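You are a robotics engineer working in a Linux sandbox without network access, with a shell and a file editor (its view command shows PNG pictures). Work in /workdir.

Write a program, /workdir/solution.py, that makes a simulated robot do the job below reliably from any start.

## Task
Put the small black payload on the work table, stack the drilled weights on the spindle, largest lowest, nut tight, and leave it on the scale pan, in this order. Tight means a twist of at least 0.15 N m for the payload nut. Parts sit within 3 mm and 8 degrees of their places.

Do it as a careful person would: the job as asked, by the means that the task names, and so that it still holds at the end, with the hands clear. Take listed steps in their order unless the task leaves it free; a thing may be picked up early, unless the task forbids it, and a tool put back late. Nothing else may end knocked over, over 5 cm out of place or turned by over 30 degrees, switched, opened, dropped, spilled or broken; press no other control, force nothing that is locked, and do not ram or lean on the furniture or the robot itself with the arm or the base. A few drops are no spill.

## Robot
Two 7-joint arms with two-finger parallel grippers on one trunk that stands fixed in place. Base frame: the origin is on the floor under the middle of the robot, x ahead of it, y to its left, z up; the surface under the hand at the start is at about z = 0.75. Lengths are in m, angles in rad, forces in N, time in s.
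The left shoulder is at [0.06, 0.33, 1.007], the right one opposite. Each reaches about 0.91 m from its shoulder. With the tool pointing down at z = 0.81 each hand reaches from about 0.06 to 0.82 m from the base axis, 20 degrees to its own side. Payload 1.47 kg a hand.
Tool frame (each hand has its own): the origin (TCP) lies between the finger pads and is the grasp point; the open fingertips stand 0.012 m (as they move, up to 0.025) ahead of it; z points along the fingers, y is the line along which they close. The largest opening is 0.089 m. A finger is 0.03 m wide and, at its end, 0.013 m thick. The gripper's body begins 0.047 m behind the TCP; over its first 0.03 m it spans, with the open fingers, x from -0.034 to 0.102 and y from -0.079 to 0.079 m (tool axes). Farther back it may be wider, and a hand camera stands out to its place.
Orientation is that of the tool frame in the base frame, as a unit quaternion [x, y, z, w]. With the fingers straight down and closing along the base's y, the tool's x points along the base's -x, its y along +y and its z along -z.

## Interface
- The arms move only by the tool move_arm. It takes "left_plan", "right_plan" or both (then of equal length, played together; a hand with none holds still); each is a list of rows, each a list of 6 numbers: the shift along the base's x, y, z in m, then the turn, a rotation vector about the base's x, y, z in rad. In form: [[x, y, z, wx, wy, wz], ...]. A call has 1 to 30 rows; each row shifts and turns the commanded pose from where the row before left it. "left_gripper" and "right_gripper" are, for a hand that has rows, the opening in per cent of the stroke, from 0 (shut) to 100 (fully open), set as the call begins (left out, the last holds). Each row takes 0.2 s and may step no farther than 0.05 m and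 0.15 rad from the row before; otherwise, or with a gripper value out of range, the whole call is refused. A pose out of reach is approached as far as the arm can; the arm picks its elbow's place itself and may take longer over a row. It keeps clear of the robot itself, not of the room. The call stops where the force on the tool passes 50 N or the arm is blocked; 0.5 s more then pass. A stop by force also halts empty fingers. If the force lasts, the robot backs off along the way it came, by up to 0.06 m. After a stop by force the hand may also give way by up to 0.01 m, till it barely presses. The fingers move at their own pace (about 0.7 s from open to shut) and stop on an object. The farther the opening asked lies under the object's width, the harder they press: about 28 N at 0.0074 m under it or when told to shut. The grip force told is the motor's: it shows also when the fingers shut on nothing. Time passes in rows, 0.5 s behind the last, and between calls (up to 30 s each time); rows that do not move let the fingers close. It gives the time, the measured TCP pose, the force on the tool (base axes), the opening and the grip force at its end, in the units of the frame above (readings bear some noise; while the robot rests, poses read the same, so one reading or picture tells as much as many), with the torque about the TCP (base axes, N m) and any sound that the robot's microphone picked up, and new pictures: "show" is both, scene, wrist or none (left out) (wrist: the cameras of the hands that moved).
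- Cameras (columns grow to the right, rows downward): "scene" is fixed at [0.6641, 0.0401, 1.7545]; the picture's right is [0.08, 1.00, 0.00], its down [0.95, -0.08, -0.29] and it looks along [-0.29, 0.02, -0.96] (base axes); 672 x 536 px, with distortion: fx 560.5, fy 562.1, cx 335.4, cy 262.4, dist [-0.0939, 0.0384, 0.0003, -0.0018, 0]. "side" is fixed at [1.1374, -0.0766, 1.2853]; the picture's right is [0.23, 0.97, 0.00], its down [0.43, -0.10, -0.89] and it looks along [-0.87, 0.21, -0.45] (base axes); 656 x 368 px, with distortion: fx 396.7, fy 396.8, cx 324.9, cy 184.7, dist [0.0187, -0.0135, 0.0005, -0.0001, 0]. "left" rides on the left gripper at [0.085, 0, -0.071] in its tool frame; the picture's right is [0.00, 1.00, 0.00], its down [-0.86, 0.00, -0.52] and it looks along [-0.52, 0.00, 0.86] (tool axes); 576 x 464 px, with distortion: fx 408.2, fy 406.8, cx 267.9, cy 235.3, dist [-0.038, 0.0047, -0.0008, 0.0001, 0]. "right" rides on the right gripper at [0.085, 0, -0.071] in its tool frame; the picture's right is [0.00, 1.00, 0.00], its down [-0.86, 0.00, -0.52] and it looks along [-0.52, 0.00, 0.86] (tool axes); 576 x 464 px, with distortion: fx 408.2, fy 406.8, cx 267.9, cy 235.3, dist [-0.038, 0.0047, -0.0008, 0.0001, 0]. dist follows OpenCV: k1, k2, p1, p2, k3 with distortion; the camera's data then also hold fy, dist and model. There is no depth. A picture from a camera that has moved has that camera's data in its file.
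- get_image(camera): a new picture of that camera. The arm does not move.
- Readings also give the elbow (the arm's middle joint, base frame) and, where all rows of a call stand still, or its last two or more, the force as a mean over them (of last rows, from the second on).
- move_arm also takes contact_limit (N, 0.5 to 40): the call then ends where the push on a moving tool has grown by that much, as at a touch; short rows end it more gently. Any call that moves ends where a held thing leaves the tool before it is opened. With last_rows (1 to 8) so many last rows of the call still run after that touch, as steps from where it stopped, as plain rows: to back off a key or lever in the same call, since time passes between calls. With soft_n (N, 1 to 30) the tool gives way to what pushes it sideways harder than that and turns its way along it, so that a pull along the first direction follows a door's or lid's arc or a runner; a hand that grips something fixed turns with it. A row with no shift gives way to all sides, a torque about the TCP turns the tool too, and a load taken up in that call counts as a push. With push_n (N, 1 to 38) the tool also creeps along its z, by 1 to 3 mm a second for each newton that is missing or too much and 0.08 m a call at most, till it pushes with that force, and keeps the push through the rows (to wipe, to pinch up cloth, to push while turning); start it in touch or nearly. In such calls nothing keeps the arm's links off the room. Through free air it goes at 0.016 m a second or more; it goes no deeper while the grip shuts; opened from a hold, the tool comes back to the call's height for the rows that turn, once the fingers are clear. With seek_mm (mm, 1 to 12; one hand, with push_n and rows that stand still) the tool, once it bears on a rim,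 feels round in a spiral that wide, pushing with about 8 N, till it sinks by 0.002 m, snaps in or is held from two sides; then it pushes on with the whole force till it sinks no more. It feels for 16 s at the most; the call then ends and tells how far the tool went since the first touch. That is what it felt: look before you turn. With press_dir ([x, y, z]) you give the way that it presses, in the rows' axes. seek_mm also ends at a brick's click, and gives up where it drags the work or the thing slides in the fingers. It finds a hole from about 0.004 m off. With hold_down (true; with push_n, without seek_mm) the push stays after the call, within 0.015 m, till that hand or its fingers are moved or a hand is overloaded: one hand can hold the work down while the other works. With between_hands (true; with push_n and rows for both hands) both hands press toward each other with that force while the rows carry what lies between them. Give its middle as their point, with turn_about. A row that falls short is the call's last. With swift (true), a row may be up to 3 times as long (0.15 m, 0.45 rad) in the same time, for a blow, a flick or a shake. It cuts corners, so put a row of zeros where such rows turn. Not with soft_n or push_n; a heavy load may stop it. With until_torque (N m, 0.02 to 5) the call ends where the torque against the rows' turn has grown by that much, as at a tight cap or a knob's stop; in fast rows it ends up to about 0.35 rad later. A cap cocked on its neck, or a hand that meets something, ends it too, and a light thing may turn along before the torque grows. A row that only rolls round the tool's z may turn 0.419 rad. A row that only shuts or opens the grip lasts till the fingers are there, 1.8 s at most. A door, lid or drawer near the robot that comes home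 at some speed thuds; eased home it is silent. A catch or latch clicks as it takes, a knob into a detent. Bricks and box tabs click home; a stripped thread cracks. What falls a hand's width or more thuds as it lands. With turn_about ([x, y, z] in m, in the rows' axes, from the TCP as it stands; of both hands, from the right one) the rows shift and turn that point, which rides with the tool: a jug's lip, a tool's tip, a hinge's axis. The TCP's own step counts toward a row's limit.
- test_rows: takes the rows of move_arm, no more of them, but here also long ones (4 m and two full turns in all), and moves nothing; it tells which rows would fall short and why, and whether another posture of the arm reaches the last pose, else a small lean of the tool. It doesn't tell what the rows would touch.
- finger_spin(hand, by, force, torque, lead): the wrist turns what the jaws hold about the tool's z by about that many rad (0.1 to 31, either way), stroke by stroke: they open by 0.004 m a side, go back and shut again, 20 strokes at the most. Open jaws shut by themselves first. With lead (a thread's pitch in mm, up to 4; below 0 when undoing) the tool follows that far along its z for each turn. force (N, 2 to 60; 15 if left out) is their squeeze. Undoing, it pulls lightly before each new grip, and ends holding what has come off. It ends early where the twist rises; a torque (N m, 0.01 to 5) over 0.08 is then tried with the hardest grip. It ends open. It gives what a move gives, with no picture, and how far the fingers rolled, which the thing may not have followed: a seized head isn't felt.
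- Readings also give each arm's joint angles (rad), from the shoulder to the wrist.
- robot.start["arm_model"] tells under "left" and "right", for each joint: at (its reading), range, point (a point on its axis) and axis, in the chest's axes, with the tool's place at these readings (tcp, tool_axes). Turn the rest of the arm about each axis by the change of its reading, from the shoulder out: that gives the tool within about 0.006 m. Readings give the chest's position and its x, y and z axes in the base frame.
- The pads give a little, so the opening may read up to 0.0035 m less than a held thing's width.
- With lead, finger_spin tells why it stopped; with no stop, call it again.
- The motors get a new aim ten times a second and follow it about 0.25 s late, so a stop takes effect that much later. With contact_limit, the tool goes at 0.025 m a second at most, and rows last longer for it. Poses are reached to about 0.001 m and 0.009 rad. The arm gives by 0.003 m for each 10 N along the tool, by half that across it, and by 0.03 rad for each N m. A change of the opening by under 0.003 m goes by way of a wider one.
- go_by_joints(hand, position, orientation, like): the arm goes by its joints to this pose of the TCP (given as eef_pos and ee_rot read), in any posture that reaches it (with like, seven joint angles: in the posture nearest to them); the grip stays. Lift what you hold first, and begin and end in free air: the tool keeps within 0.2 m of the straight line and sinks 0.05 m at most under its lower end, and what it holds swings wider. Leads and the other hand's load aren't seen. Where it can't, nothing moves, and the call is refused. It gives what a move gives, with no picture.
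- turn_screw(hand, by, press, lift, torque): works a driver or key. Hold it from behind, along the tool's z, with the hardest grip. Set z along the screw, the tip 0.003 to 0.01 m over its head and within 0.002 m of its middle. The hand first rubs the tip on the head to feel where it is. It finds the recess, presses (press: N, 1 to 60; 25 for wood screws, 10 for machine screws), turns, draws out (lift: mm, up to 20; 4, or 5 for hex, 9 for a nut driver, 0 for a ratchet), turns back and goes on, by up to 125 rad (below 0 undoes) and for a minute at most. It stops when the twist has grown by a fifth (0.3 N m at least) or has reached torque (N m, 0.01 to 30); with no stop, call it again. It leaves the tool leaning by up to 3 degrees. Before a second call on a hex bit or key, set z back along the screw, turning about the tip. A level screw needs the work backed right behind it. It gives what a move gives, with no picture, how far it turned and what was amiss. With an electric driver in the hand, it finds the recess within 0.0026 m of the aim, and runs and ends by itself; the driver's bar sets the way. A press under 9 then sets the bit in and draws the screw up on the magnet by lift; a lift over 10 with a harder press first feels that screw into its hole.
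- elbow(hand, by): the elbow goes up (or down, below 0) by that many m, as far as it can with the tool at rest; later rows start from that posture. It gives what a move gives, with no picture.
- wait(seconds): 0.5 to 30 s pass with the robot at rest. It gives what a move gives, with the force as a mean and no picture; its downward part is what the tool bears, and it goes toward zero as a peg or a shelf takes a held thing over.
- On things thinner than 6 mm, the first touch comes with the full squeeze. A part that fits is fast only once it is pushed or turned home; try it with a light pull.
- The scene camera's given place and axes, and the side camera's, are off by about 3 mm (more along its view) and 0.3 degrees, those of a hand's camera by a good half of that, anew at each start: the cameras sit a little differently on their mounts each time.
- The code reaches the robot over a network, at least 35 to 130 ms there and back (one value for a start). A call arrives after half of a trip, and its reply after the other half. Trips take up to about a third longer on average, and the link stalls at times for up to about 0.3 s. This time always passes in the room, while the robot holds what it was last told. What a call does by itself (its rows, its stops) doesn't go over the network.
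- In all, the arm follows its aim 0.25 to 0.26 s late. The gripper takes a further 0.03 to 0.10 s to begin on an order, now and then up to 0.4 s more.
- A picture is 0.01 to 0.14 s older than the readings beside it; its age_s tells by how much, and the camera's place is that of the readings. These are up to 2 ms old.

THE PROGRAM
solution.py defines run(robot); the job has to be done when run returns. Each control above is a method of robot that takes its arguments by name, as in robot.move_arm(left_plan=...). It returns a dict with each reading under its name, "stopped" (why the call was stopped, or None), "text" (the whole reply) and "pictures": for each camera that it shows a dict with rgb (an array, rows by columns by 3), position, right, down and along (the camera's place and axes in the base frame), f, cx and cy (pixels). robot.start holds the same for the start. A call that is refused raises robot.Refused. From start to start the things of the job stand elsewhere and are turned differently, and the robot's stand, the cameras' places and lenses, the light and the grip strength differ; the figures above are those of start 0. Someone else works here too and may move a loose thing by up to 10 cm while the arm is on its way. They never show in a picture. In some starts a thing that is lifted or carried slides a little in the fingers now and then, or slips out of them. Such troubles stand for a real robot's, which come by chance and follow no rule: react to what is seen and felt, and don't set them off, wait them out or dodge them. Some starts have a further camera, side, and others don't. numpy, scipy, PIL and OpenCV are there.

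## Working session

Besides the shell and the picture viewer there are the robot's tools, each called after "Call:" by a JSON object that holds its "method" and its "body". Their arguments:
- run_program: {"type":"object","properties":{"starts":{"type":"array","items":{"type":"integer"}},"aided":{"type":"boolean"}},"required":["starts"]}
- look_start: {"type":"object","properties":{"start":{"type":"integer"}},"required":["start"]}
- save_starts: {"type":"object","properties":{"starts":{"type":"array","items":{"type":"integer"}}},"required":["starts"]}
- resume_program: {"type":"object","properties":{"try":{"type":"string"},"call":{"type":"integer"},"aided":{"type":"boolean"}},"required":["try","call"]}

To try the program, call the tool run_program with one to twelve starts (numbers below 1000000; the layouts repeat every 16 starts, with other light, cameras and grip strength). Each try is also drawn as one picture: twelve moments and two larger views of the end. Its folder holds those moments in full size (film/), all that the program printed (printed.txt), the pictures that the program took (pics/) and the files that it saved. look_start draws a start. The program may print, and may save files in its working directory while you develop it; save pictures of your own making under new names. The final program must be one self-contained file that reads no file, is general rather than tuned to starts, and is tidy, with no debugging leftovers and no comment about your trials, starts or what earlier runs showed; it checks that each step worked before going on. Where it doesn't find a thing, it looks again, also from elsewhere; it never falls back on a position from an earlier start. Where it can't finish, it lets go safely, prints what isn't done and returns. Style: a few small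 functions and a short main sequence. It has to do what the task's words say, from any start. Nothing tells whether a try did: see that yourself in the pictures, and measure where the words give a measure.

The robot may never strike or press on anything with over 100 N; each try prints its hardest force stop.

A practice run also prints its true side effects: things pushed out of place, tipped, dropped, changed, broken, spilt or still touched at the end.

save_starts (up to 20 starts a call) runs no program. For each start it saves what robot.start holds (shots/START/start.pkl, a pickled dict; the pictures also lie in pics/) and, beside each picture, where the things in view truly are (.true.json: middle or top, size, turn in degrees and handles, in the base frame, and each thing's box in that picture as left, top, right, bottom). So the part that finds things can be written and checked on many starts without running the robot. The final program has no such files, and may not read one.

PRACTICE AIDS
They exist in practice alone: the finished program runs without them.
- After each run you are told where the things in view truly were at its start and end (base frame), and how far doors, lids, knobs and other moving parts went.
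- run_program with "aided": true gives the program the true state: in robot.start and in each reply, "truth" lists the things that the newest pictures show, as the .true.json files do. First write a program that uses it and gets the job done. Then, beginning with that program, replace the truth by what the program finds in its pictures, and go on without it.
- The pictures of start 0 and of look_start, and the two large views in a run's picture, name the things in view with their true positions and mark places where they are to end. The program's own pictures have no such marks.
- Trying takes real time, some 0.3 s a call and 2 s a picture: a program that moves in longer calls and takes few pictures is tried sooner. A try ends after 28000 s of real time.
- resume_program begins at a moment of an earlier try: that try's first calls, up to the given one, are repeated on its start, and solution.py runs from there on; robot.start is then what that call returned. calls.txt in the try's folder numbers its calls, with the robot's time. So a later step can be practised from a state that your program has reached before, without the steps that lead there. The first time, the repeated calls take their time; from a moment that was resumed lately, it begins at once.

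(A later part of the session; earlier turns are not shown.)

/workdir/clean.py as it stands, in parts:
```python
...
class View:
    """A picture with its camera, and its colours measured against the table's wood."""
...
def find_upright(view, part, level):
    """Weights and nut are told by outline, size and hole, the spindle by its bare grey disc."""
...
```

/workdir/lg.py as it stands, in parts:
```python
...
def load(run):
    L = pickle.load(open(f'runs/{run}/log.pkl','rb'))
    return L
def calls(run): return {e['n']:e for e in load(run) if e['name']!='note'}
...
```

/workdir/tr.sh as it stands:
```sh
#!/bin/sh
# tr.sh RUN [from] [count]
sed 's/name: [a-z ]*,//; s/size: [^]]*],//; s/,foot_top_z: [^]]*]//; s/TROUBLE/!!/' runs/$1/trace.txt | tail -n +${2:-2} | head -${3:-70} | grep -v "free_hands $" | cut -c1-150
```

Call:
{"method": "run_program", "body": {"starts": [2,3,5,10,9,12,14,15], "aided": true}}

```text
start 2: the program ran to its end; ended at 536 s after 281 calls; force stops 0; side effects: none; picture: runs/022_start2/film.png
truly, at the start (base frame, m): small black payload middle [0.59, 0.218, 0.875], turned 12.0 degrees; scale pan top [0.594, 0.223, 0.857], turned 4.0 degrees; payload spindle middle [0.553, -0.05, 0.785], turned -127.0 degrees; large drilled weight middle [0.452, -0.011, 0.76], turned -137.0 degrees; medium drilled weight middle [0.721, 0.062, 0.758], turned -130.0 degrees; small drilled weight middle [0.727, -0.103, 0.756], turned -105.0 degrees; payload nut middle [0.381, -0.034, 0.757], turned -44.0 degrees; two kilo iron weight middle [0.48, 0.209, 0.879], turned 40.0 degrees; steel scale pan middle [0.538, 0.219, 0.851], turned 4.0 degrees; scale power switch middle [0.423, 0.175, 0.805], turned to 12.0 degrees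 (shut -12.0, open 12.0); bench scale middle [0.54, 0.193, 0.802], turned 4.0 degrees; zero key middle [0.591, 0.092, 0.821], slid to -0.0 (shut 0.0, open 0.001); one kilo iron weight middle [0.4, -0.186, 0.773], turned 4.0 degrees; tare key middle [0.609, 0.093, 0.821], slid to -0.0 (shut 0.0, open 0.001); pieces key middle [0.587, 0.077, 0.809], slid to -0.0 (shut 0.0, open 0.001); unit key middle [0.627, 0.094, 0.821], slid to -0.0 (shut 0.0, open 0.001)
truly, at the end (base frame, m): small black payload middle [0.736, 0.22, 0.768], turned -48.0 degrees; scale pan top [0.594, 0.223, 0.857], turned 4.0 degrees; payload spindle middle [0.583, 0.218, 0.892], turned -73.0 degrees; large drilled weight middle [0.584, 0.218, 0.877], turned -84.0 degrees; medium drilled weight middle [0.583, 0.217, 0.896], turned -49.0 degrees; small drilled weight middle [0.583, 0.217, 0.911], turned -53.0 degrees; payload nut middle [0.583, 0.218, 0.924], turned -14.0 degrees; lid middle [0.37, -0.535, 0.96], turned -55.0 degrees; water bottle middle [0.37, -0.535, 0.856], turned -55.0 degrees; two kilo iron weight middle [0.48, 0.209, 0.879], turned 40.0 degrees; steel scale pan middle [0.538, 0.219, 0.851], turned 4.0 degrees; unit key middle [0.627, 0.094, 0.821], slid to -0.0 (shut 0.0, open 0.001); tare key middle [0.609, 0.093, 0.821], slid to -0.0 (shut 0.0, open 0.001); zero key middle [0.591, 0.092, 0.821], slid to -0.0 (shut 0.0, open 0.001); ballast tub middle [0.478, -0.512, 0.793], turned 28.0 degrees; cal key middle [0.623, 0.079, 0.809], slid to -0.0 (shut 0.0, open 0.001)
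truly, parts that move: scale power switch turns from -12 (shut) to 12 (open) degrees: 12 at the start, 12 to 12 on the way, 12 at the end; zero key slides from 0 (shut) to 1 (open) mm: -0 at the start, -0 to -0 on the way, -0 at the end; tare key slides from 0 (shut) to 1 (open) mm: -0 at the start, -0 to -0 on the way, -0 at the end; pieces key slides from 0 (shut) to 1 (open) mm: -0 at the start, -0 to -0 on the way, -0 at the end; unit key slides from 0 (shut) to 1 (open) mm: -0 at the start, -0 to -0 on the way, -0 at the end; cal key slides from 0 (shut) to 1 (open) mm: -0 at the start, -0 to -0 on the way, -0 at the end; memory plus key slides from 0 (shut) to 1 (open) mm: -0 at the start, -0 to -0 on the way, -0 at the end; weight case lid turns from 0 (shut) to 105 (open) degrees: -0 at the start, -0 to -0 on the way, -0 at the end
Could not put the payload on the table: the payload found no place to stand.
Could not free the hands: the payload found no place to stand.
Could not free the hands: the payload found no place to stand.
Could not free the hands: the payload found no place to stand.
Could not put the medium weight on the spindle: the fingers missed the medium weight.
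The nut is tight: 0.19 N m.
Done.

start 3: the program ran to its end; ended at 446 s after 228 calls; force stops 0; side effects: none; picture: runs/022_start3/film.png
truly, at the start (base frame, m): small black payload middle [0.512, 0.266, 0.875], turned 9.0 degrees; work table top [0.707, -0.15, 0.75], turned 0.0 degrees; scale pan top [0.516, 0.271, 0.857], turned 1.0 degrees; payload spindle middle [0.376, -0.003, 0.785], turned -121.0 degrees; large drilled weight middle [0.289, 0.192, 0.76], turned -21.0 degrees; medium drilled weight middle [0.538, 0.043, 0.758], turned -12.0 degrees; small drilled weight middle [0.684, 0.056, 0.756], turned 106.0 degrees; payload nut middle [0.672, -0.08, 0.757], turned 146.0 degrees; two kilo iron weight middle [0.401, 0.262, 0.879], turned 37.0 degrees; one kilo iron weight middle [0.35, -0.136, 0.773], turned 4.0 degrees; five hundred gram iron weight middle [0.446, -0.128, 0.769], turned -6.0 degrees; wooden weight tray middle [0.44, -0.135, 0.758], turned 0.0 degrees; hundred gram iron weight middle [0.518, -0.106, 0.764], turned -12.0 degrees; two hundred gram iron weight middle [0.518, -0.16, 0.766], turned 10.0 degrees; steel scale pan middle [0.46, 0.27, 0.851], turned 1.0 degrees; lab beaker middle [0.468, -0.312, 0.797], turned 65.0 degrees
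truly, at the end (base frame, m): small black payload middle [0.657, 0.267, 0.768], turned 9.0 degrees; work table top [0.707, -0.15, 0.75], turned 0.0 degrees; scale pan top [0.516, 0.271, 0.857], turned 1.0 degrees; payload spindle middle [0.51, 0.266, 0.892], turned -32.0 degrees; large drilled weight middle [0.51, 0.266, 0.877], turned 69.0 degrees; medium drilled weight middle [0.511, 0.267, 0.896], turned 78.0 degrees; small drilled weight middle [0.51, 0.266, 0.911], turned -163.0 degrees; payload nut middle [0.51, 0.266, 0.924], turned -160.0 degrees; lid middle [0.32, -0.485, 0.96], turned -55.0 degrees; water bottle middle [0.32, -0.485, 0.856], turned -55.0 degrees; ballast tub middle [0.428, -0.462, 0.793], turned 28.0 degrees; unit key middle [0.542, 0.14, 0.821], slid to -0.0 (shut 0.0, open 0.001); tare key middle [0.524, 0.14, 0.821], slid to -0.0 (shut 0.0, open 0.001); lab beaker middle [0.468, -0.312, 0.797], turned 65.0 degrees; zero key middle [0.507, 0.14, 0.821], slid to -0.0 (shut 0.0, open 0.001)
truly, parts that move: scale power switch turns from -12 (shut) to 12 (open) degrees: 12 at the start, 12 to 12 on the way, 12 at the end; zero key slides from 0 (shut) to 1 (open) mm: -0 at the start, -0 to -0 on the way, -0 at the end; tare key slides from 0 (shut) to 1 (open) mm: -0 at the start, -0 to -0 on the way, -0 at the end; unit key slides from 0 (shut) to 1 (open) mm: -0 at the start, -0 to -0 on the way, -0 at the end; pieces key slides from 0 (shut) to 1 (open) mm: -0 at the start, -0 to -0 on the way, -0 at the end; memory plus key slides from 0 (shut) to 1 (open) mm: -0 at the start, -0 to -0 on the way, -0 at the end; cal key slides from 0 (shut) to 1 (open) mm: -0 at the start, -0 to -0 on the way, -0 at the end; weight case lid turns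 from 0 (shut) to 105 (open) degrees: -0 at the start, -0 to -0 on the way, -0 at the end
The nut is tight: 0.25 N m.
Done.

start 5: the program ran to its end; ended at 1163 s after 647 calls; force stops 0; side effects: none; picture: runs/022_start5/film.png
truly, at the start (base frame, m): small black payload middle [0.495, 0.317, 0.875], turned 9.0 degrees; work table top [0.657, -0.05, 0.75], turned 0.0 degrees; scale pan top [0.499, 0.321, 0.857], turned 1.0 degrees; payload spindle middle [0.259, 0.249, 0.785], turned -35.0 degrees; large drilled weight middle [0.395, 0.087, 0.76], turned -153.0 degrees; medium drilled weight middle [0.548, 0.099, 0.758], turned -80.0 degrees; small drilled weight middle [0.3, 0.079, 0.756], turned -66.0 degrees; payload nut middle [0.616, 0.152, 0.757], turned -100.0 degrees; two kilo iron weight middle [0.384, 0.314, 0.879], turned 37.0 degrees; steel scale pan middle [0.443, 0.321, 0.851], turned 1.0 degrees; one kilo iron weight middle [0.3, -0.036, 0.773], turned 4.0 degrees; bench scale middle [0.443, 0.294, 0.802], turned 1.0 degrees; scale power switch middle [0.326, 0.283, 0.805], turned to 12.0 degrees (shut -12.0, open 12.0); five hundred gram iron weight middle [0.396, -0.028, 0.769], turned -6.0 degrees; wooden weight tray middle [0.39, -0.035, 0.758], turned 0.0 degrees; lid middle [0.27, -0.385, 0.96], turned -55.0 degrees
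truly, at the end (base frame, m): small black payload middle [0.645, 0.3, 0.768], turned 9.0 degrees; scale pan top [0.499, 0.321, 0.857], turned 1.0 degrees; payload spindle middle [0.316, 0.114, 0.791], turned 42.0 degrees; large drilled weight middle [0.395, 0.087, 0.76], turned -153.0 degrees; medium drilled weight middle [0.548, 0.099, 0.758], turned -80.0 degrees; small drilled weight middle [0.3, 0.079, 0.756], turned -66.0 degrees; payload nut middle [0.616, 0.152, 0.757], turned -100.0 degrees; lid middle [0.27, -0.385, 0.96], turned -55.0 degrees; water bottle middle [0.27, -0.385, 0.856], turned -55.0 degrees; pencil middle [0.301, -0.599, 0.825], turned 1.0 degrees; ballast tub middle [0.378, -0.362, 0.793], turned 28.0 degrees; pen pot middle [0.285, -0.6, 0.799], turned 0.0 degrees; unit key middle [0.525, 0.191, 0.821], slid to -0.0 (shut 0.0, open 0.001)
truly, parts that move: scale power switch turns from -12 (shut) to 12 (open) degrees: 12 at the start, 12 to 12 on the way, 12 at the end; zero key slides from 0 (shut) to 1 (open) mm: -0 at the start, -0 to -0 on the way, -0 at the end; tare key slides from 0 (shut) to 1 (open) mm: -0 at the start, -0 to -0 on the way, -0 at the end; pieces key slides from 0 (shut) to 1 (open) mm: -0 at the start, -0 to -0 on the way, -0 at the end; memory plus key slides from 0 (shut) to 1 (open) mm: -0 at the start, -0 to -0 on the way, -0 at the end; weight case lid turns from 0 (shut) to 105 (open) degrees: -0 at the start, -0 to -0 on the way, -0 at the end; unit key slides from 0 (shut) to 1 (open) mm: -0 at the start, -0 to -0 on the way, -0 at the end; cal key slides from 0 (shut) to 1 (open) mm: -0 at the start, -0 to -0 on the way, -0 at the end
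Could not put the large weight on the spindle: the spindle found no place to stand.
Could not free the hands: the spindle found no place to stand.
Could not free the hands: the spindle found no place to stand.
Could not free the hands: the spindle found no place to stand.
Could not put the large weight on the spindle: the spindle is not where it was seen.
Could not put the large weight on the spindle: the spindle is not where it was seen.
Could not put the large weight on the spindle: the spindle is not where it was seen.
Could not put the large weight on the spindle: the spindle is not where it was seen.
Could not put the large weight on the spindle: the spindle is not where it was seen.
Could not put the large weight on the spindle: the spindle is not where it was seen.
Not done: put the large weight on the spindle; put the medium weight on the spindle; put the small weight on the spindle; put the nut on the spindle; run the nut down; tighten the nut; leave the stack on the pan.

start 10: the program ran to its end; ended at 535 s after 280 calls; force stops 0; side effects: none; picture: runs/022_start10/film.png
truly, at the start (base frame, m): small black payload middle [0.59, 0.223, 0.875], turned 8.0 degrees; work table top [0.757, -0.15, 0.75], turned 0.0 degrees; scale pan top [0.594, 0.227, 0.857], turned 0.0 degrees; payload spindle middle [0.369, 0.135, 0.785], turned 54.0 degrees; large drilled weight middle [0.444, 0.007, 0.76], turned 113.0 degrees; medium drilled weight middle [0.595, -0.008, 0.758], turned 21.0 degrees; small drilled weight middle [0.695, 0.142, 0.756], turned 91.0 degrees; payload nut middle [0.365, -0.014, 0.757], turned -174.0 degrees; two kilo iron weight middle [0.479, 0.221, 0.879], turned 36.0 degrees; one kilo iron weight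 middle [0.4, -0.136, 0.773], turned 4.0 degrees; scale power switch middle [0.42, 0.191, 0.805], turned to 12.0 degrees (shut -12.0, open 12.0); steel scale pan middle [0.538, 0.227, 0.851], turned 0.0 degrees; lid middle [0.37, -0.485, 0.96], turned -55.0 degrees; five hundred gram iron weight middle [0.496, -0.128, 0.769], turned -6.0 degrees; wooden weight tray middle [0.49, -0.135, 0.758], turned 0.0 degrees; steel weighing bowl middle [0.4, -0.3, 0.774], turned 0.0 degrees
truly, at the end (base frame, m): small black payload middle [0.733, 0.227, 0.768], turned 8.0 degrees; work table top [0.757, -0.15, 0.75], turned 0.0 degrees; scale pan top [0.594, 0.227, 0.857], turned 0.0 degrees; payload spindle middle [0.592, 0.22, 0.892], turned 109.0 degrees; large drilled weight middle [0.591, 0.221, 0.877], turned 87.0 degrees; medium drilled weight middle [0.592, 0.22, 0.896], turned 15.0 degrees; small drilled weight middle [0.592, 0.221, 0.911], turned 162.0 degrees; payload nut middle [0.592, 0.22, 0.924], turned -150.0 degrees; lid middle [0.37, -0.485, 0.96], turned -55.0 degrees; water bottle middle [0.37, -0.485, 0.856], turned -55.0 degrees; two kilo iron weight middle [0.479, 0.221, 0.879], turned 36.0 degrees; steel scale pan middle [0.538, 0.227, 0.851], turned 0.0 degrees; unit key middle [0.618, 0.097, 0.821], slid to -0.0 (shut 0.0, open 0.001); tare key middle [0.6, 0.097, 0.821], slid to -0.0 (shut 0.0, open 0.001); zero key middle [0.582, 0.097, 0.821], slid to -0.0 (shut 0.0, open 0.001); ballast tub middle [0.478, -0.462, 0.793], turned 28.0 degrees
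truly, parts that move: scale power switch turns from -12 (shut) to 12 (open) degrees: 12 at the start, 12 to 12 on the way, 12 at the end; unit key slides from 0 (shut) to 1 (open) mm: -0 at the start, -0 to -0 on the way, -0 at the end; tare key slides from 0 (shut) to 1 (open) mm: -0 at the start, -0 to -0 on the way, -0 at the end; zero key slides from 0 (shut) to 1 (open) mm: -0 at the start, -0 to -0 on the way, -0 at the end; pieces key slides from 0 (shut) to 1 (open) mm: -0 at the start, -0 to -0 on the way, -0 at the end; memory plus key slides from 0 (shut) to 1 (open) mm: -0 at the start, -0 to -0 on the way, -0 at the end; cal key slides from 0 (shut) to 1 (open) mm: -0 at the start, -0 to -0 on the way, -0 at the end; weight case lid turns from 0 (shut) to 105 (open) degrees: -0 at the start, -0 to -0 on the way, -0 at the end
Could not put the nut on the spindle: the fingers missed the nut.
The nut is tight: 0.23 N m.
Done.

start 9: the program ran to its end; ended at 419 s after 213 calls; force stops 0; side effects: none; picture: runs/022_start9/film.png
truly, at the start (base frame, m): small black payload middle [0.625, 0.194, 0.875], turned -9.0 degrees; work table top [0.707, -0.2, 0.75], turned 0.0 degrees; scale pan top [0.63, 0.197, 0.857], turned -17.0 degrees; payload spindle middle [0.332, 0.033, 0.785], turned -41.0 degrees; large drilled weight middle [0.384, -0.064, 0.76], turned 60.0 degrees; medium drilled weight middle [0.49, -0.039, 0.758], turned -80.0 degrees; small drilled weight middle [0.565, -0.042, 0.756], turned -20.0 degrees; payload nut middle [0.663, -0.09, 0.757], turned 139.0 degrees; one kilo iron weight middle [0.35, -0.186, 0.773], turned 4.0 degrees; two kilo iron weight middle [0.518, 0.225, 0.879], turned 19.0 degrees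; five hundred gram iron weight middle [0.446, -0.178, 0.769], turned -6.0 degrees; wooden weight tray middle [0.44, -0.185, 0.758], turned 0.0 degrees; two hundred gram iron weight middle [0.518, -0.21, 0.766], turned 10.0 degrees; hundred gram iron weight middle [0.518, -0.156, 0.764], turned -12.0 degrees; lid middle [0.32, -0.535, 0.96], turned -55.0 degrees; scale power switch middle [0.453, 0.214, 0.805], turned to 12.0 degrees (shut -12.0, open 12.0)
truly, at the end (base frame, m): small black payload middle [0.395, 0.274, 0.768], turned 131.0 degrees; work table top [0.707, -0.2, 0.75], turned 0.0 degrees; scale pan top [0.63, 0.197, 0.857], turned -17.0 degrees; payload spindle middle [0.628, 0.191, 0.892], turned 58.0 degrees; large drilled weight middle [0.628, 0.192, 0.877], turned 178.0 degrees; medium drilled weight middle [0.627, 0.191, 0.896], turned 19.0 degrees; small drilled weight middle [0.628, 0.192, 0.911], turned -12.0 degrees; payload nut middle [0.628, 0.191, 0.924], turned -155.0 degrees; lid middle [0.32, -0.535, 0.96], turned -55.0 degrees; water bottle middle [0.32, -0.535, 0.856], turned -55.0 degrees; two kilo iron weight middle [0.502, 0.214, 0.879], turned 35.0 degrees; steel scale pan middle [0.576, 0.213, 0.851], turned -17.0 degrees; ballast tub middle [0.428, -0.512, 0.793], turned 28.0 degrees; unit key middle [0.614, 0.065, 0.821], slid to -0.0 (shut 0.0, open 0.001); tare key middle [0.597, 0.07, 0.821], slid to -0.0 (shut 0.0, open 0.001); lab beaker middle [0.468, -0.362, 0.797], turned 65.0 degrees
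truly, parts that move: scale power switch turns from -12 (shut) to 12 (open) degrees: 12 at the start, 12 to 12 on the way, 12 at the end; zero key slides from 0 (shut) to 1 (open) mm: -0 at the start, -0 to -0 on the way, -0 at the end; unit key slides from 0 (shut) to 1 (open) mm: -0 at the start, -0 to -0 on the way, -0 at the end; tare key slides from 0 (shut) to 1 (open) mm: -0 at the start, -0 to -0 on the way, -0 at the end; pieces key slides from 0 (shut) to 1 (open) mm: -0 at the start, -0 to -0 on the way, -0 at the end; memory plus key slides from 0 (shut) to 1 (open) mm: -0 at the start, -0 to -0 on the way, -0 at the end; cal key slides from 0 (shut) to 1 (open) mm: -0 at the start, -0 to -0 on the way, -0 at the end; weight case lid turns from 0 (shut) to 105 (open) degrees: -0 at the start, -0 to -0 on the way, -0 at the end
The nut is tight: 0.25 N m.
Done.

start 12: the program ran to its end; ended at 476 s after 238 calls; force stops 0; side effects: none; picture: runs/022_start12/film.png
truly, at the start (base frame, m): small black payload middle [0.508, 0.263, 0.875], turned 7.0 degrees; work table top [0.657, -0.15, 0.75], turned 0.0 degrees; scale pan top [0.511, 0.267, 0.857], turned -1.0 degrees; payload spindle middle [0.27, 0.14, 0.785], turned -157.0 degrees; large drilled weight middle [0.463, 0.019, 0.76], turned 59.0 degrees; medium drilled weight middle [0.681, 0.003, 0.758], turned -166.0 degrees; small drilled weight middle [0.281, -0.03, 0.756], turned -173.0 degrees; payload nut middle [0.592, 0.011, 0.757], turned 19.0 degrees; two kilo iron weight middle [0.396, 0.263, 0.879], turned 35.0 degrees; steel scale pan middle [0.455, 0.268, 0.851], turned -1.0 degrees; scale power switch middle [0.337, 0.234, 0.805], turned to 12.0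 degrees (shut -12.0, open 12.0); zero key middle [0.497, 0.136, 0.821], slid to -0.0 (shut 0.0, open 0.001); bench scale middle [0.455, 0.242, 0.802], turned -1.0 degrees; tare key middle [0.515, 0.136, 0.821], slid to -0.0 (shut 0.0, open 0.001); pieces key middle [0.491, 0.122, 0.809], slid to -0.0 (shut 0.0, open 0.001); unit key middle [0.533, 0.136, 0.821], slid to -0.0 (shut 0.0, open 0.001)
truly, at the end (base frame, m): small black payload middle [0.654, 0.26, 0.768], turned 7.0 degrees; work table top [0.657, -0.15, 0.75], turned 0.0 degrees; scale pan top [0.511, 0.267, 0.857], turned -1.0 degrees; payload spindle middle [0.511, 0.26, 0.892], turned -92.0 degrees; large drilled weight middle [0.512, 0.26, 0.877], turned 145.0 degrees; medium drilled weight middle [0.512, 0.26, 0.896], turned -80.0 degrees; small drilled weight middle [0.511, 0.26, 0.911], turned 69.0 degrees; payload nut middle [0.511, 0.26, 0.924], turned 77.0 degrees; lid middle [0.27, -0.485, 0.96], turned -55.0 degrees; water bottle middle [0.27, -0.485, 0.856], turned -55.0 degrees; ballast tub middle [0.378, -0.462, 0.793], turned 28.0 degrees; jar lid middle [0.585, -0.415, 0.834], turned -35.0 degrees; lab beaker middle [0.418, -0.312, 0.797], turned 65.0 degrees; unit key middle [0.533, 0.136, 0.821], slid to -0.0 (shut 0.0, open 0.001); tare key middle [0.515, 0.136, 0.821], slid to -0.0 (shut 0.0, open 0.001)
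truly, parts that move: scale power switch turns from -12 (shut) to 12 (open) degrees: 12 at the start, 12 to 12 on the way, 12 at the end; zero key slides from 0 (shut) to 1 (open) mm: -0 at the start, -0 to -0 on the way, -0 at the end; tare key slides from 0 (shut) to 1 (open) mm: -0 at the start, -0 to -0 on the way, -0 at the end; pieces key slides from 0 (shut) to 1 (open) mm: -0 at the start, -0 to -0 on the way, -0 at the end; unit key slides from 0 (shut) to 1 (open) mm: -0 at the start, -0 to -0 on the way, -0 at the end; memory plus key slides from 0 (shut) to 1 (open) mm: -0 at the start, -0 to -0 on the way, -0 at the end; cal key slides from 0 (shut) to 1 (open) mm: -0 at the start, -0 to -0 on the way, -0 at the end; weight case lid turns from 0 (shut) to 105 (open) degrees: -0 at the start, -0 to -0 on the way, -0 at the end
The nut is tight: 0.22 N m.
Done.

start 14: the program ran to its end; ended at 437 s after 225 calls; force stops 0; side effects: none; picture: runs/022_start14/film.png
truly, at the start (base frame, m): small black payload middle [0.502, 0.333, 0.875], turned -4.0 degrees; work table top [0.707, -0.05, 0.75], turned 0.0 degrees; scale pan top [0.506, 0.337, 0.857], turned -12.0 degrees; payload spindle middle [0.37, 0.1, 0.785], turned -170.0 degrees; large drilled weight middle [0.442, 0.083, 0.76], turned 5.0 degrees; medium drilled weight middle [0.595, 0.081, 0.758], turned 167.0 degrees; small drilled weight middle [0.637, 0.238, 0.756], turned 95.0 degrees; payload nut middle [0.536, 0.102, 0.757], turned -136.0 degrees; two kilo iron weight middle [0.392, 0.355, 0.879], turned 24.0 degrees; steel scale pan middle [0.451, 0.348, 0.851], turned -12.0 degrees; zero key middle [0.468, 0.211, 0.821], slid to -0.0 (shut 0.0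, open 0.001); one kilo iron weight middle [0.35, -0.036, 0.773], turned 4.0 degrees; tare key middle [0.485, 0.208, 0.821], slid to -0.0 (shut 0.0, open 0.001); five hundred gram iron weight middle [0.446, -0.028, 0.769], turned -6.0 degrees; scale power switch middle [0.329, 0.337, 0.805], turned to 12.0 degrees (shut -12.0, open 12.0); pieces key middle [0.46, 0.198, 0.809], slid to -0.0 (shut 0.0, open 0.001)
truly, at the end (base frame, m): small black payload middle [0.647, 0.34, 0.768], turned -4.0 degrees; work table top [0.707, -0.05, 0.75], turned 0.0 degrees; scale pan top [0.506, 0.337, 0.857], turned -12.0 degrees; payload spindle middle [0.505, 0.332, 0.892], turned -116.0 degrees; large drilled weight middle [0.506, 0.332, 0.877], turned 78.0 degrees; medium drilled weight middle [0.505, 0.331, 0.896], turned -139.0 degrees; small drilled weight middle [0.505, 0.332, 0.911], turned 131.0 degrees; payload nut middle [0.505, 0.332, 0.924], turned -109.0 degrees; lid middle [0.32, -0.385, 0.96], turned -55.0 degrees; water bottle middle [0.32, -0.385, 0.856], turned -55.0 degrees; pencil middle [0.351, -0.599, 0.825], turned 1.0 degrees; ballast tub middle [0.428, -0.362, 0.793], turned 28.0 degrees; pen pot middle [0.335, -0.6, 0.799], turned 0.0 degrees
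truly, parts that move: zero key slides from 0 (shut) to 1 (open) mm: -0 at the start, -0 to -0 on the way, -0 at the end; tare key slides from 0 (shut) to 1 (open) mm: -0 at the start, -0 to -0 on the way, -0 at the end; scale power switch turns from -12 (shut) to 12 (open) degrees: 12 at the start, 12 to 12 on the way, 12 at the end; pieces key slides from 0 (shut) to 1 (open) mm: -0 at the start, -0 to -0 on the way, -0 at the end; unit key slides from 0 (shut) to 1 (open) mm: -0 at the start, -0 to -0 on the way, -0 at the end; memory plus key slides from 0 (shut) to 1 (open) mm: -0 at the start, -0 to -0 on the way, -0 at the end; cal key slides from 0 (shut) to 1 (open) mm: -0 at the start, -0 to -0 on the way, -0 at the end; weight case lid turns from 0 (shut) to 105 (open) degrees: -0 at the start, -0 to -0 on the way, -0 at the end
The nut is tight: 0.20 N m.
Done.

start 15: the program ran to its end; ended at 462 s after 235 calls; force stops 0; side effects: none; picture: runs/022_start15/film.png
truly, at the start (base frame, m): small black payload middle [0.508, 0.28, 0.875], turned 10.0 degrees; work table top [0.657, -0.1, 0.75], turned 0.0 degrees; scale pan top [0.511, 0.284, 0.857], turned 2.0 degrees; payload spindle middle [0.261, 0.047, 0.785], turned -88.0 degrees; large drilled weight middle [0.362, 0.057, 0.76], turned -53.0 degrees; medium drilled weight middle [0.541, 0.066, 0.758], turned -61.0 degrees; small drilled weight middle [0.647, 0.141, 0.756], turned -14.0 degrees; payload nut middle [0.448, 0.037, 0.757], turned 167.0 degrees; two kilo iron weight middle [0.396, 0.275, 0.879], turned 38.0 degrees; steel scale pan middle [0.455, 0.283, 0.851], turned 2.0 degrees; scale power switch middle [0.339, 0.243, 0.805], turned to 12.0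 degrees (shut -12.0, open 12.0); five hundred gram iron weight middle [0.396, -0.078, 0.769], turned -6.0 degrees; bench scale middle [0.456, 0.256, 0.802], turned 2.0 degrees; one kilo iron weight middle [0.3, -0.086, 0.773], turned 4.0 degrees; two hundred gram iron weight middle [0.468, -0.11, 0.766], turned 10.0 degrees; zero key middle [0.504, 0.154, 0.821], slid to -0.0 (shut 0.0, open 0.001)
truly, at the end (base frame, m): small black payload middle [0.647, 0.283, 0.768], turned 10.0 degrees; scale pan top [0.511, 0.284, 0.857], turned 2.0 degrees; payload spindle middle [0.508, 0.282, 0.892], turned -6.0 degrees; large drilled weight middle [0.508, 0.281, 0.877], turned 29.0 degrees; medium drilled weight middle [0.508, 0.281, 0.896], turned 21.0 degrees; small drilled weight middle [0.509, 0.282, 0.911], turned 68.0 degrees; payload nut middle [0.508, 0.282, 0.924], turned -151.0 degrees; lid middle [0.27, -0.435, 0.96], turned -55.0 degrees; water bottle middle [0.27, -0.435, 0.856], turned -55.0 degrees; ballast tub middle [0.378, -0.412, 0.793], turned 28.0 degrees; pencil middle [0.301, -0.649, 0.825], turned 1.0 degrees; jar lid middle [0.585, -0.365, 0.834], turned -35.0 degrees; unit key middle [0.54, 0.155, 0.821], slid to -0.0 (shut 0.0, open 0.001); tare key middle [0.522, 0.154, 0.821], slid to -0.0 (shut 0.0, open 0.001)
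truly, parts that move: scale power switch turns from -12 (shut) to 12 (open) degrees: 12 at the start, 12 to 12 on the way, 12 at the end; zero key slides from 0 (shut) to 1 (open) mm: -0 at the start, -0 to -0 on the way, -0 at the end; tare key slides from 0 (shut) to 1 (open) mm: -0 at the start, -0 to -0 on the way, -0 at the end; unit key slides from 0 (shut) to 1 (open) mm: -0 at the start, -0 to -0 on the way, -0 at the end; pieces key slides from 0 (shut) to 1 (open) mm: -0 at the start, -0 to -0 on the way, -0 at the end; memory plus key slides from 0 (shut) to 1 (open) mm: -0 at the start, -0 to -0 on the way, -0 at the end; cal key slides from 0 (shut) to 1 (open) mm: -0 at the start, -0 to -0 on the way, -0 at the end; weight case lid turns from 0 (shut) to 105 (open) degrees: -0 at the start, -0 to -0 on the way, -0 at the end
The nut is tight: 0.20 N m.
Done.
```

```bash
cd /workdir && ./tr.sh 022_start2 1 24; echo; ./tr.sh 022_start5 1 16; cat lg.py | head -40
```

```text
12 t22 look_around ({spi: ([0.553,-0.048],0.98),lar: ([0.453,-0.009],0.86),med: ([0.721,0.063],0.94),sma: ([0.726,-0.101],0.82),nut: ([0.379,-0.033],0
15 t34 approach (pay,l,([0.592,0.218,0.883]),yaw,192,tilt,0,room,33.0,([1.6,0.1],0.0,0),lean,0,(1.19))
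18 t42 take_hold (pay,[0.1,0.1,26.3],([1.6,0.1],0.0,0))
   skim 145 lift 15 left 1
22 t55 put_on_table !! the payload found no place to stand
22 t55 clear_pan !! the payload found no place to stand
   skim 0 lift 0 left 1
26 t62 put_on_table !! the payload found no place to stand
26 t62 free_hands !! the payload found no place to stand
   skim 0 lift 0 left 1
30 t67 put_on_table !! the payload found no place to stand
30 t67 free_hands !! the payload found no place to stand
   skim 0 lift 0 left 0
34 t72 put_on_table !! the payload found no place to stand
34 t72 free_hands !! the payload found no place to stand
48 t95 clear_pan 
59 t111 calibrate (left,[-0.3,-1.0,-4.2,-4.2,-1.7,0.5],([-0.5,0.2],))
72 t130 calibrate (right,[0.3,0.1,-0.7,-1.0,4.7,-1.2],([-0.2,0.2],))
76 t138 approach (lar,r,([ 0.451,-0.008, 0.778]),yaw,103,tilt,8,room,8.0,([-0.0,0.2],0.0,0),lean,0,(0.89))
80 t150 take_hold (lar,[-0.9,0.3,28.7],([-0.1,0.7],0.0,0))
   skim 0 lift 0 left 108
86 t157 sight_rod (([-0.7,0.2],),hex,[0.0,0.0],slid,[-0.0,-0.0,0.1],([-0.2,0.3],-0.4,0))
89 t165 enters (True,[1.0,-0.2,-60.7],61.0)
91 t168 slip_on 

12 t21 look_around ({spi: ([0.257,0.25],0.92),lar: ([0.395,0.088],0.86),med: ([0.548,0.101],0.81),sma: ([0.299,0.08],0.99),nut: ([0.619,0.151],0.94),p
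15 t34 approach (pay,l,([0.499,0.316,0.883]),yaw,189,tilt,0,room,34.2,([3.9,-0.8],0.0,0),lean,0,(1.19))
18 t43 take_hold (pay,[-0.2,0.7,26.3],([3.9,-0.8],0.0,0))
   skim 150 lift 15 left 1
25 t61 put_on_table [0.648 0.301 0.941]
25 t61 clear_pan 
29 t70 approach (spi,r,([0.258,0.247,0.82 ]),yaw,60,tilt,0,room,28.0,([-0.5,-1.8],0.0,0),lean,0,(0.92))
32 t79 take_hold (spi,[1.2,0.2,69.9],([-0.5,-1.8],0.0,0))
   skim 0 lift 0 left 174
37 t93 put_on_table !! the spindle found no place to stand
37 t93 slip_on !! the spindle found no place to stand
   skim 17 lift 15 left 1
42 t102 put_on_table !! the spindle found no place to stand
42 t102 free_hands !! the spindle found no place to stand
   skim 0 lift 0 left 1
46 t108 put_on_table !! the spindle found no place to stand
import pickle, numpy as np, cv2, sys
np.set_printoptions(suppress=True, linewidth=200, precision=4)
from scipy.spatial.transform import Rotation
def load(run):
    L = pickle.load(open(f'runs/{run}/log.pkl','rb'))
    return L
def calls(run): return {e['n']:e for e in load(run) if e['name']!='note'}
def pic(e, cam=None):
    p = dict(e['pics'][cam or list(e['pics'])[0]]); p['rgb']=cv2.imdecode(p['rgb'],1); return p
def yaw(q):
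    R=Rotation.from_quat(q).as_matrix(); return np.degrees(np.arctan2(-R[0,1],R[1,1]))%360
def line(e, sides=('left','right')):
    r=e['r']; kw={k:v for k,v in e['kw'].items() if 'plan' not in k and k not in('like','orientation','position')}
    pl=[(k[0],len(v),np.sum(v,0).round(4).tolist()) for k,v in e['kw'].items() if 'plan' in k]
    s=f"{e['n']} t{r.get('time',0):.1f} {e['name'][:4]} {pl if pl else ''} {kw if kw else ''}"
    for a in sides:
        if a+'_eef_pos' in r: s+=f" |{a[0]} {r[a+'_eef_pos']} y{yaw(r[a+'_ee_rot']):.1f} F{r[a+'_ft_force']} T{r[a+'_wrist_torque']} w{r[a+'_gripper_width']} g{r[a+'_grip_force']}"
    return s.replace(', ',',')+(' STOP' if r.get('stopped') else '')
if __name__=='__main__':
    C=calls(sys.argv[1]); a,b=int(sys.argv[2]),int(sys.argv[3]); sides={'l':('left',),'r':('right',),'b':('left','right')}[sys.argv[4]]
    for n in range(a,b+1):
        if n in C: print(line(C[n],sides))
```

View /workdir/runs/022_start5/film.png

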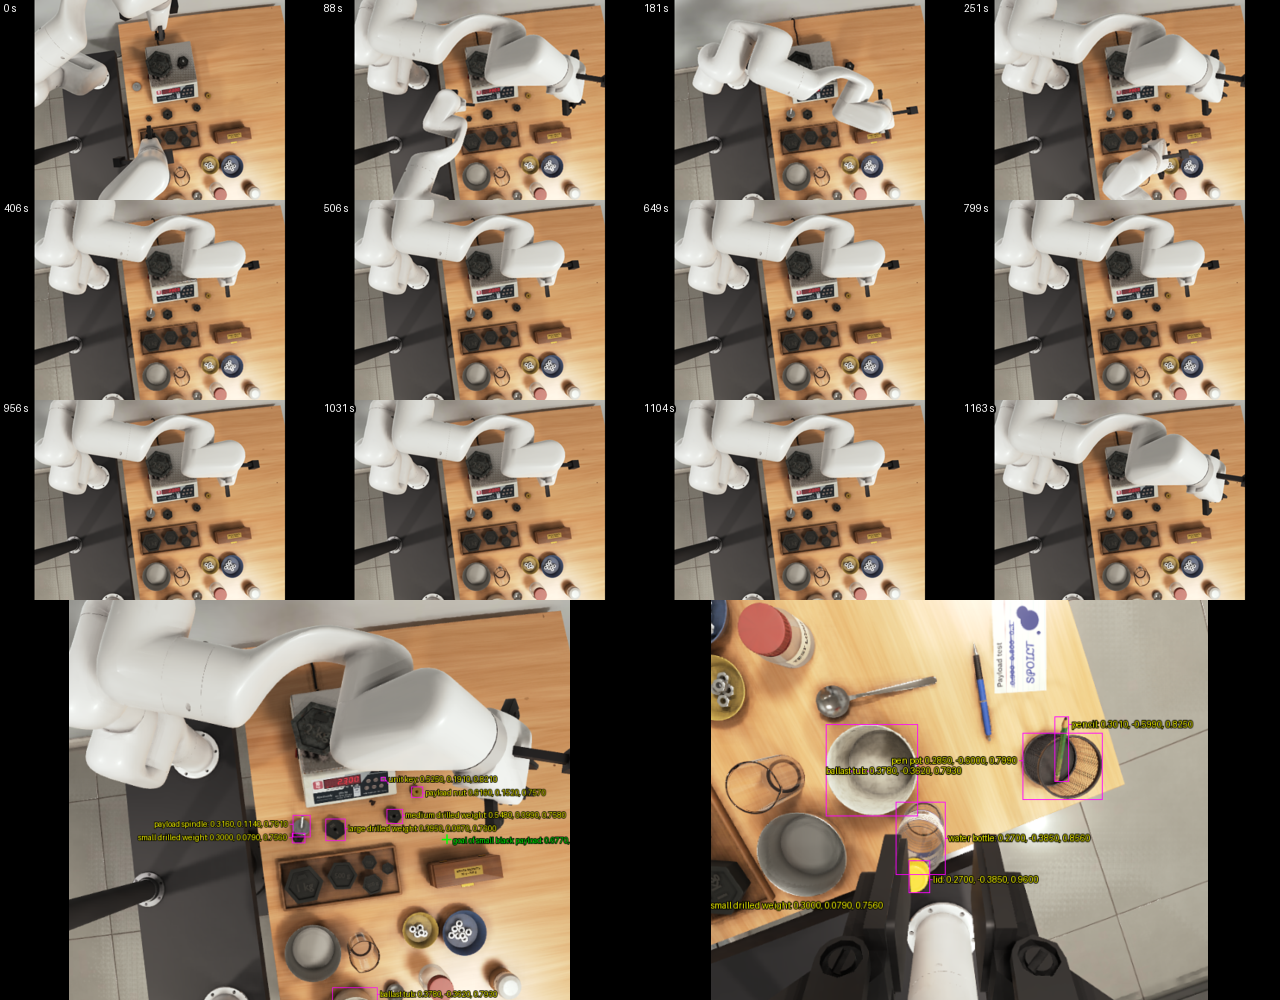

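```bash
cd /workdir && python3 lg.py 022_start5 32 50 r | cut -c1-210; echo; python3 lg.py 022_start2 19 37 l | cut -c1-210; python3 - <<'E'
from lg import *
C=calls('022_start2')
for n in (22,26): print(C[n]['r']['text'][:600])
E
```

```text
32 t78.9 move [('r',1,[0.0,0.0,0.0,0.0,0.0,0.0])] {'right_gripper': 0.0} |r [0.2591,0.2481,0.8199] y59.7 F[1.3,0.2,0.0] T[0.01,0.04,0.01] w0.0055 g20.7
33 t79.7 move [('r',1,[0.0,0.0,0.0,0.0,0.0,0.0])] {'contact_limit': 8} |r [0.2591,0.2481,0.8199] y59.7 F[-0.2,0.8,0.6] T[0.02,-0.03,-0.02] w0.0055 g20.8
34 t80.9 move [('r',3,[0.0,0.0,0.0602,0.0,0.0,0.0])]  |r [0.2583,0.2477,0.881] y59.8 F[0.1,0.0,-1.0] T[-0.02,0.0,0.02] w0.0055 g21.2
35 t88.2 go_b  {'hand': 'right'} |r [0.256,0.1483,0.8804] y79.9 F[0.1,0.7,-1.2] T[-0.02,0.01,-0.05] w0.0055 g20.7
36 t89.9 go_b  {'hand': 'right'} |r [0.3198,0.0854,0.8794] y79.9 F[0.0,0.1,-1.2] T[0.01,-0.02,0.0] w0.0055 g20.6
37 t93.0 move [('r',15,[0.0,0.0,-0.0715,0.0,0.0,0.0])] {'contact_limit': 6} |r [0.3204,0.0864,0.8328] y79.9 F[0.0,-0.5,0.5] T[0.01,0.0,0.03] w0.0055 g20.8 STOP
38 t94.8 move [('r',1,[0.0,0.0,0.015,0.0,0.0,0.0])]  |r [0.3204,0.0845,0.8487] y79.9 F[0.1,0.1,-1.3] T[0.03,0.0,-0.01] w0.0055 g20.7
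39 t96.1 move [('r',2,[-0.0092,0.0145,0.0,0.0,0.0,0.0])] {'contact_limit': 8} |r [0.3106,0.0997,0.8481] y79.9 F[-0.5,0.0,-1.2] T[0.02,0.0,-0.02] w0.0055 g21.2
40 t97.2 move [('r',2,[0.0,0.0,0.0321,0.0,0.0,0.0])]  |r [0.3108,0.0993,0.8816] y79.9 F[-0.7,0.6,0.0] T[-0.01,-0.03,-0.01] w0.0055 g21.1
41 t99.2 go_b  {'hand': 'right'} |r [0.3112,0.1006,0.8799] y139.6 F[0.4,0.4,-1.3] T[-0.01,-0.05,-0.04] w0.0055 g20.6
42 t102.1 move [('r',15,[0.0,0.0,-0.072,0.0,0.0,0.0])] {'contact_limit': 6} |r [0.3115,0.1015,0.8328] y139.6 F[-0.3,-1.4,1.4] T[0.02,-0.01,-0.03] w0.0055 g21.2 STOP
43 t103.1 move [('r',1,[0.0,0.0,0.0,0.0,0.0,0.0])] {'contact_limit': 8} |r [0.3114,0.1015,0.8328] y139.6 F[0.7,-0.8,1.4] T[-0.04,0.02,-0.03] w0.0055 g21.2
44 t104.2 move [('r',2,[0.0,0.0,0.0471,0.0,0.0,0.0])]  |r [0.3114,0.1026,0.8796] y139.9 F[-0.1,0.8,-1.3] T[0.01,0.03,0.02] w0.0055 g20.3
45 t105.0 go_b  {'hand': 'right'} |r [0.311,0.1005,0.8798] y139.5 F[-0.4,0.0,-1.2] T[-0.02,0.02,-0.02] w0.0055 g21.0
46 t107.9 move [('r',15,[0.0,0.0,-0.0719,0.0,0.0,0.0])] {'contact_limit': 6} |r [0.3102,0.1011,0.8329] y139.6 F[-0.9,0.9,-0.9] T[0.0,-0.03,-0.03] w0.0055 g21.2 STOP
47 t109.0 move [('r',1,[0.0,0.0,0.0,0.0,0.0,0.0])] {'contact_limit': 8} |r [0.3104,0.1013,0.8329] y139.6 F[0.6,-0.6,-0.9] T[-0.01,-0.01,0.01] w0.0055 g21.0
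48 t110.7 move [('r',2,[0.0,0.0,0.047,0.0,0.0,0.0])]  |r [0.3114,0.1017,0.878] y139.6 F[0.4,0.5,-0.4] T[0.02,0.01,0.0] w0.0055 g21.3
49 t111.5 go_b  {'hand': 'right'} |r [0.3112,0.1012,0.8797] y139.6 F[0.1,-0.4,-1.3] T[0.03,-0.01,0.01] w0.0055 g21.4
50 t114.6 move [('r',15,[0.0,0.0,-0.0718,0.0,0.0,0.0])] {'contact_limit': 6} |r [0.3122,0.1014,0.8325] y139.6 F[0.3,-0.8,0.9] T[-0.06,0.07,-0.03] w0.0055 g21.4 STOP

19 t43.3 move [('l',1,[0.0,0.0,0.015,0.0,0.0,0.0])]  |l [0.5916,0.2188,0.898] y191.7 F[0.9,-0.2,-2.9] T[0.01,-0.02,0.03] w0.046 g27.5
20 t49.6 move [('l',15,[0.1445,0.0019,0.0,0.0,0.0,0.0])] {'contact_limit': 8} |l [0.7359,0.2193,0.8978] y191.7 F[0.6,0.6,-2.8] T[0.01,0.02,0.0] w0.046 g27.9
21 t50.5 go_b  {'hand': 'left'} |l [0.7357,0.2196,0.8975] y191.7 F[-0.2,0.3,-2.8] T[0.0,0.0,-0.04] w0.046 g27.0
22 t55.2 move [('l',27,[0.0,0.0,-0.1332,0.0,0.0,0.0])] {'contact_limit': 6} |l [0.7367,0.2197,0.8085] y191.7 F[0.3,0.6,0.8] T[0.05,-0.03,0.05] w0.0345 g28.4 STOP
23 t56.4 move [('l',1,[0.0,0.0,0.0,0.0,0.0,0.0])] {'contact_limit': 8} |l [0.7367,0.2197,0.8085] y191.7 F[-0.1,0.7,-0.3] T[-0.01,-0.1,0.02] w0.0345 g27.8
24 t57.2 move [('l',1,[0.0,0.0,0.0278,0.0,0.0,0.0])]  |l [0.7343,0.2212,0.833] y191.7 F[-0.9,0.1,-4.5] T[-0.03,-0.03,-0.02] w0.0345 g27.7
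25 t59.2 go_b  {'hand': 'left'} |l [0.7356,0.2207,0.8368] y131.7 F[1.0,-0.5,-2.1] T[-0.02,0.01,0.01] w0.0345 g27.5
26 t61.5 move [('l',15,[0.0,0.0,-0.0725,0.0,0.0,0.0])] {'contact_limit': 6} |l [0.7365,0.2199,0.8084] y131.8 F[-0.2,0.5,-1.6] T[0.02,-0.03,-0.01] w0.0345 g27.6 STOP
27 t62.6 move [('l',1,[0.0,0.0,0.0,0.0,0.0,0.0])] {'contact_limit': 8} |l [0.7365,0.2199,0.8084] y131.8 F[0.0,-0.4,-1.8] T[0.0,0.0,0.02] w0.0345 g27.9
28 t63.5 move [('l',1,[0.0,0.0,0.0279,0.0,0.0,0.0])]  |l [0.7351,0.221,0.8331] y131.8 F[-0.1,-0.6,-5.1] T[0.02,0.0,-0.03] w0.0345 g27.7
29 t64.3 go_b  {'hand': 'left'} |l [0.7364,0.2207,0.8361] y131.8 F[1.0,0.0,-2.0] T[0.02,0.0,-0.01] w0.0345 g28.3
30 t66.6 move [('l',15,[0.0,0.0,-0.0718,0.0,0.0,0.0])] {'contact_limit': 6} |l [0.7358,0.22,0.8082] y131.8 F[0.1,1.0,-2.2] T[-0.01,0.02,-0.04] w0.0345 g28.3 STOP
31 t67.7 move [('l',1,[0.0,0.0,0.0,0.0,0.0,0.0])] {'contact_limit': 8} |l [0.7359,0.2201,0.8082] y131.8 F[0.7,-0.1,-2.5] T[0.0,0.02,0.01] w0.0345 g27.8
32 t68.5 move [('l',1,[0.0,0.0,0.0281,0.0,0.0,0.0])]  |l [0.7355,0.22,0.8326] y131.8 F[-0.5,0.0,-4.6] T[0.02,0.01,0.02] w0.0345 g27.7
33 t69.4 go_b  {'hand': 'left'} |l [0.7362,0.2204,0.8357] y131.8 F[-0.5,-0.1,-2.8] T[-0.01,-0.01,0.03] w0.0345 g27.7
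34 t71.7 move [('l',15,[0.0,0.0,-0.0714,0.0,0.0,0.0])] {'contact_limit': 6} |l [0.7358,0.2199,0.8083] y131.8 F[-0.2,0.2,-2.3] T[0.0,-0.02,0.0] w0.0345 g27.7 STOP
35 t72.8 move [('l',12,[0.0,0.0,-0.0583,0.0,0.0,0.0])] {'contact_limit': 6} |l [0.7361,0.2199,0.8083] y131.8 F[0.4,0.3,-1.1] T[-0.02,-0.05,-0.02] w0.0345 g28.1 STOP
36 t74.0 move [('l',1,[0.0,0.0,0.0,0.0,0.0,0.0])] {'left_gripper': 69.74128233970754} |l [0.7361,0.2199,0.8083] y131.8 F[0.0,-0.9,0.9] T[0.02,-0.01,0.03] w0.0621 g0.0
37 t76.4 move [('l',5,[0.0,0.0,0.1317,0.0,0.0,0.0])]  |l [0.7358,0.2203,0.9383] y131.8 F[0.3,-0.6,-0.4] T[0.03,0.0,0.02] w0.0621 g0.1
time: 55.2
left_eef_pos: [0.7367, 0.2197, 0.8085]
left_ee_rot: [0.995, 0.102, -0.001, 0.0]
left_ft_force: [0.3, 0.6, 0.8]
left_wrist_torque: [0.05, -0.03, 0.05]
left_gripper_width: 0.0345
left_grip_force: 28.4
left_joint angles: [0.176, 0.944, -0.026, 1.082, 0.024, 1.117, 0.356]
left_elbow: [0.3259, 0.2841, 1.1335]
right_eef_pos: [0.3498, -0.45, 1.1999]
right_ee_rot: [0.97, -0.191, 0.145, 0.032]
right_ft_force: [-0.1, 0.9, -0.1]
right_wrist_torque: [0.01, 0.04, 0.0]
right_gripper_width: 0.0889
right_grip_force: 0.0
right_joint angles: [-0.379, -0.705, -0.003, 2.059, -0.01, 1.487, 0.005]
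right_
time: 61.5
left_eef_pos: [0.7365, 0.2199, 0.8084]
left_ee_rot: [0.913, -0.408, 0.0, 0.002]
left_ft_force: [-0.2, 0.5, -1.6]
left_wrist_torque: [0.02, -0.03, -0.01]
left_gripper_width: 0.0345
left_grip_force: 27.6
left_joint angles: [0.152, 0.942, 0.014, 1.084, -0.009, 1.115, -0.677]
left_elbow: [0.3273, 0.291, 1.1359]
right_eef_pos: [0.3499, -0.4499, 1.1999]
right_ee_rot: [0.97, -0.191, 0.145, 0.032]
right_ft_force: [-0.2, 0.0, -0.7]
right_wrist_torque: [-0.02, -0.01, -0.02]
right_gripper_width: 0.0889
right_grip_force: 0.1
right_joint angles: [-0.379, -0.705, -0.003, 2.059, -0.01, 1.487, 0.00
```

```bash
cd /workdir && cat > t_dbg.py <<'E'
import sys; from lg import *
import clean as S
run=sys.argv[1]
L=load(run); C=calls(run)
T=[e for e in L if e.get('kind')=='table'][0]
print({k:np.round(v[0],3) for k,v in T['places'].items()})
for n in map(int,sys.argv[2:]):
    e=C[n]
    if not e['pics']: continue
    v=S.View(pic(e))
    for part in S.SEATS:
        for lv in (S.TABLE,S.PAN):
            for s in S.find_upright(v,part,lv): print(n,part.name,lv,s.foot.round(3),round(s.score,2),round(s.misfit*1000,2))
E
python3 t_dbg.py 022_start5 15 25 28 29; grep -o "sma: ([^)]*)" runs/022_start5/trace.txt
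```

```text
{'spindle': array([0.257, 0.25 , 0.75 ]), 'large weight': array([0.395, 0.088, 0.75 ]), 'medium weight': array([0.548, 0.101, 0.75 ]), 'small weight': array([0.299, 0.08 , 0.75 ]), 'nut': array([0.619, 0.151, 0.75 ]), 'payload': array([0.5  , 0.313, 0.857])}
15 large weight 0.75 [0.397 0.091 0.75 ] 0.82 -0.49
15 small weight 0.857 [0.465 0.176 0.857] 0.81 0.89
25 nut 0.75 [0.617 0.155 0.75 ] 0.88 -0.51
sma: ([0.299,0.08],0.99)
```

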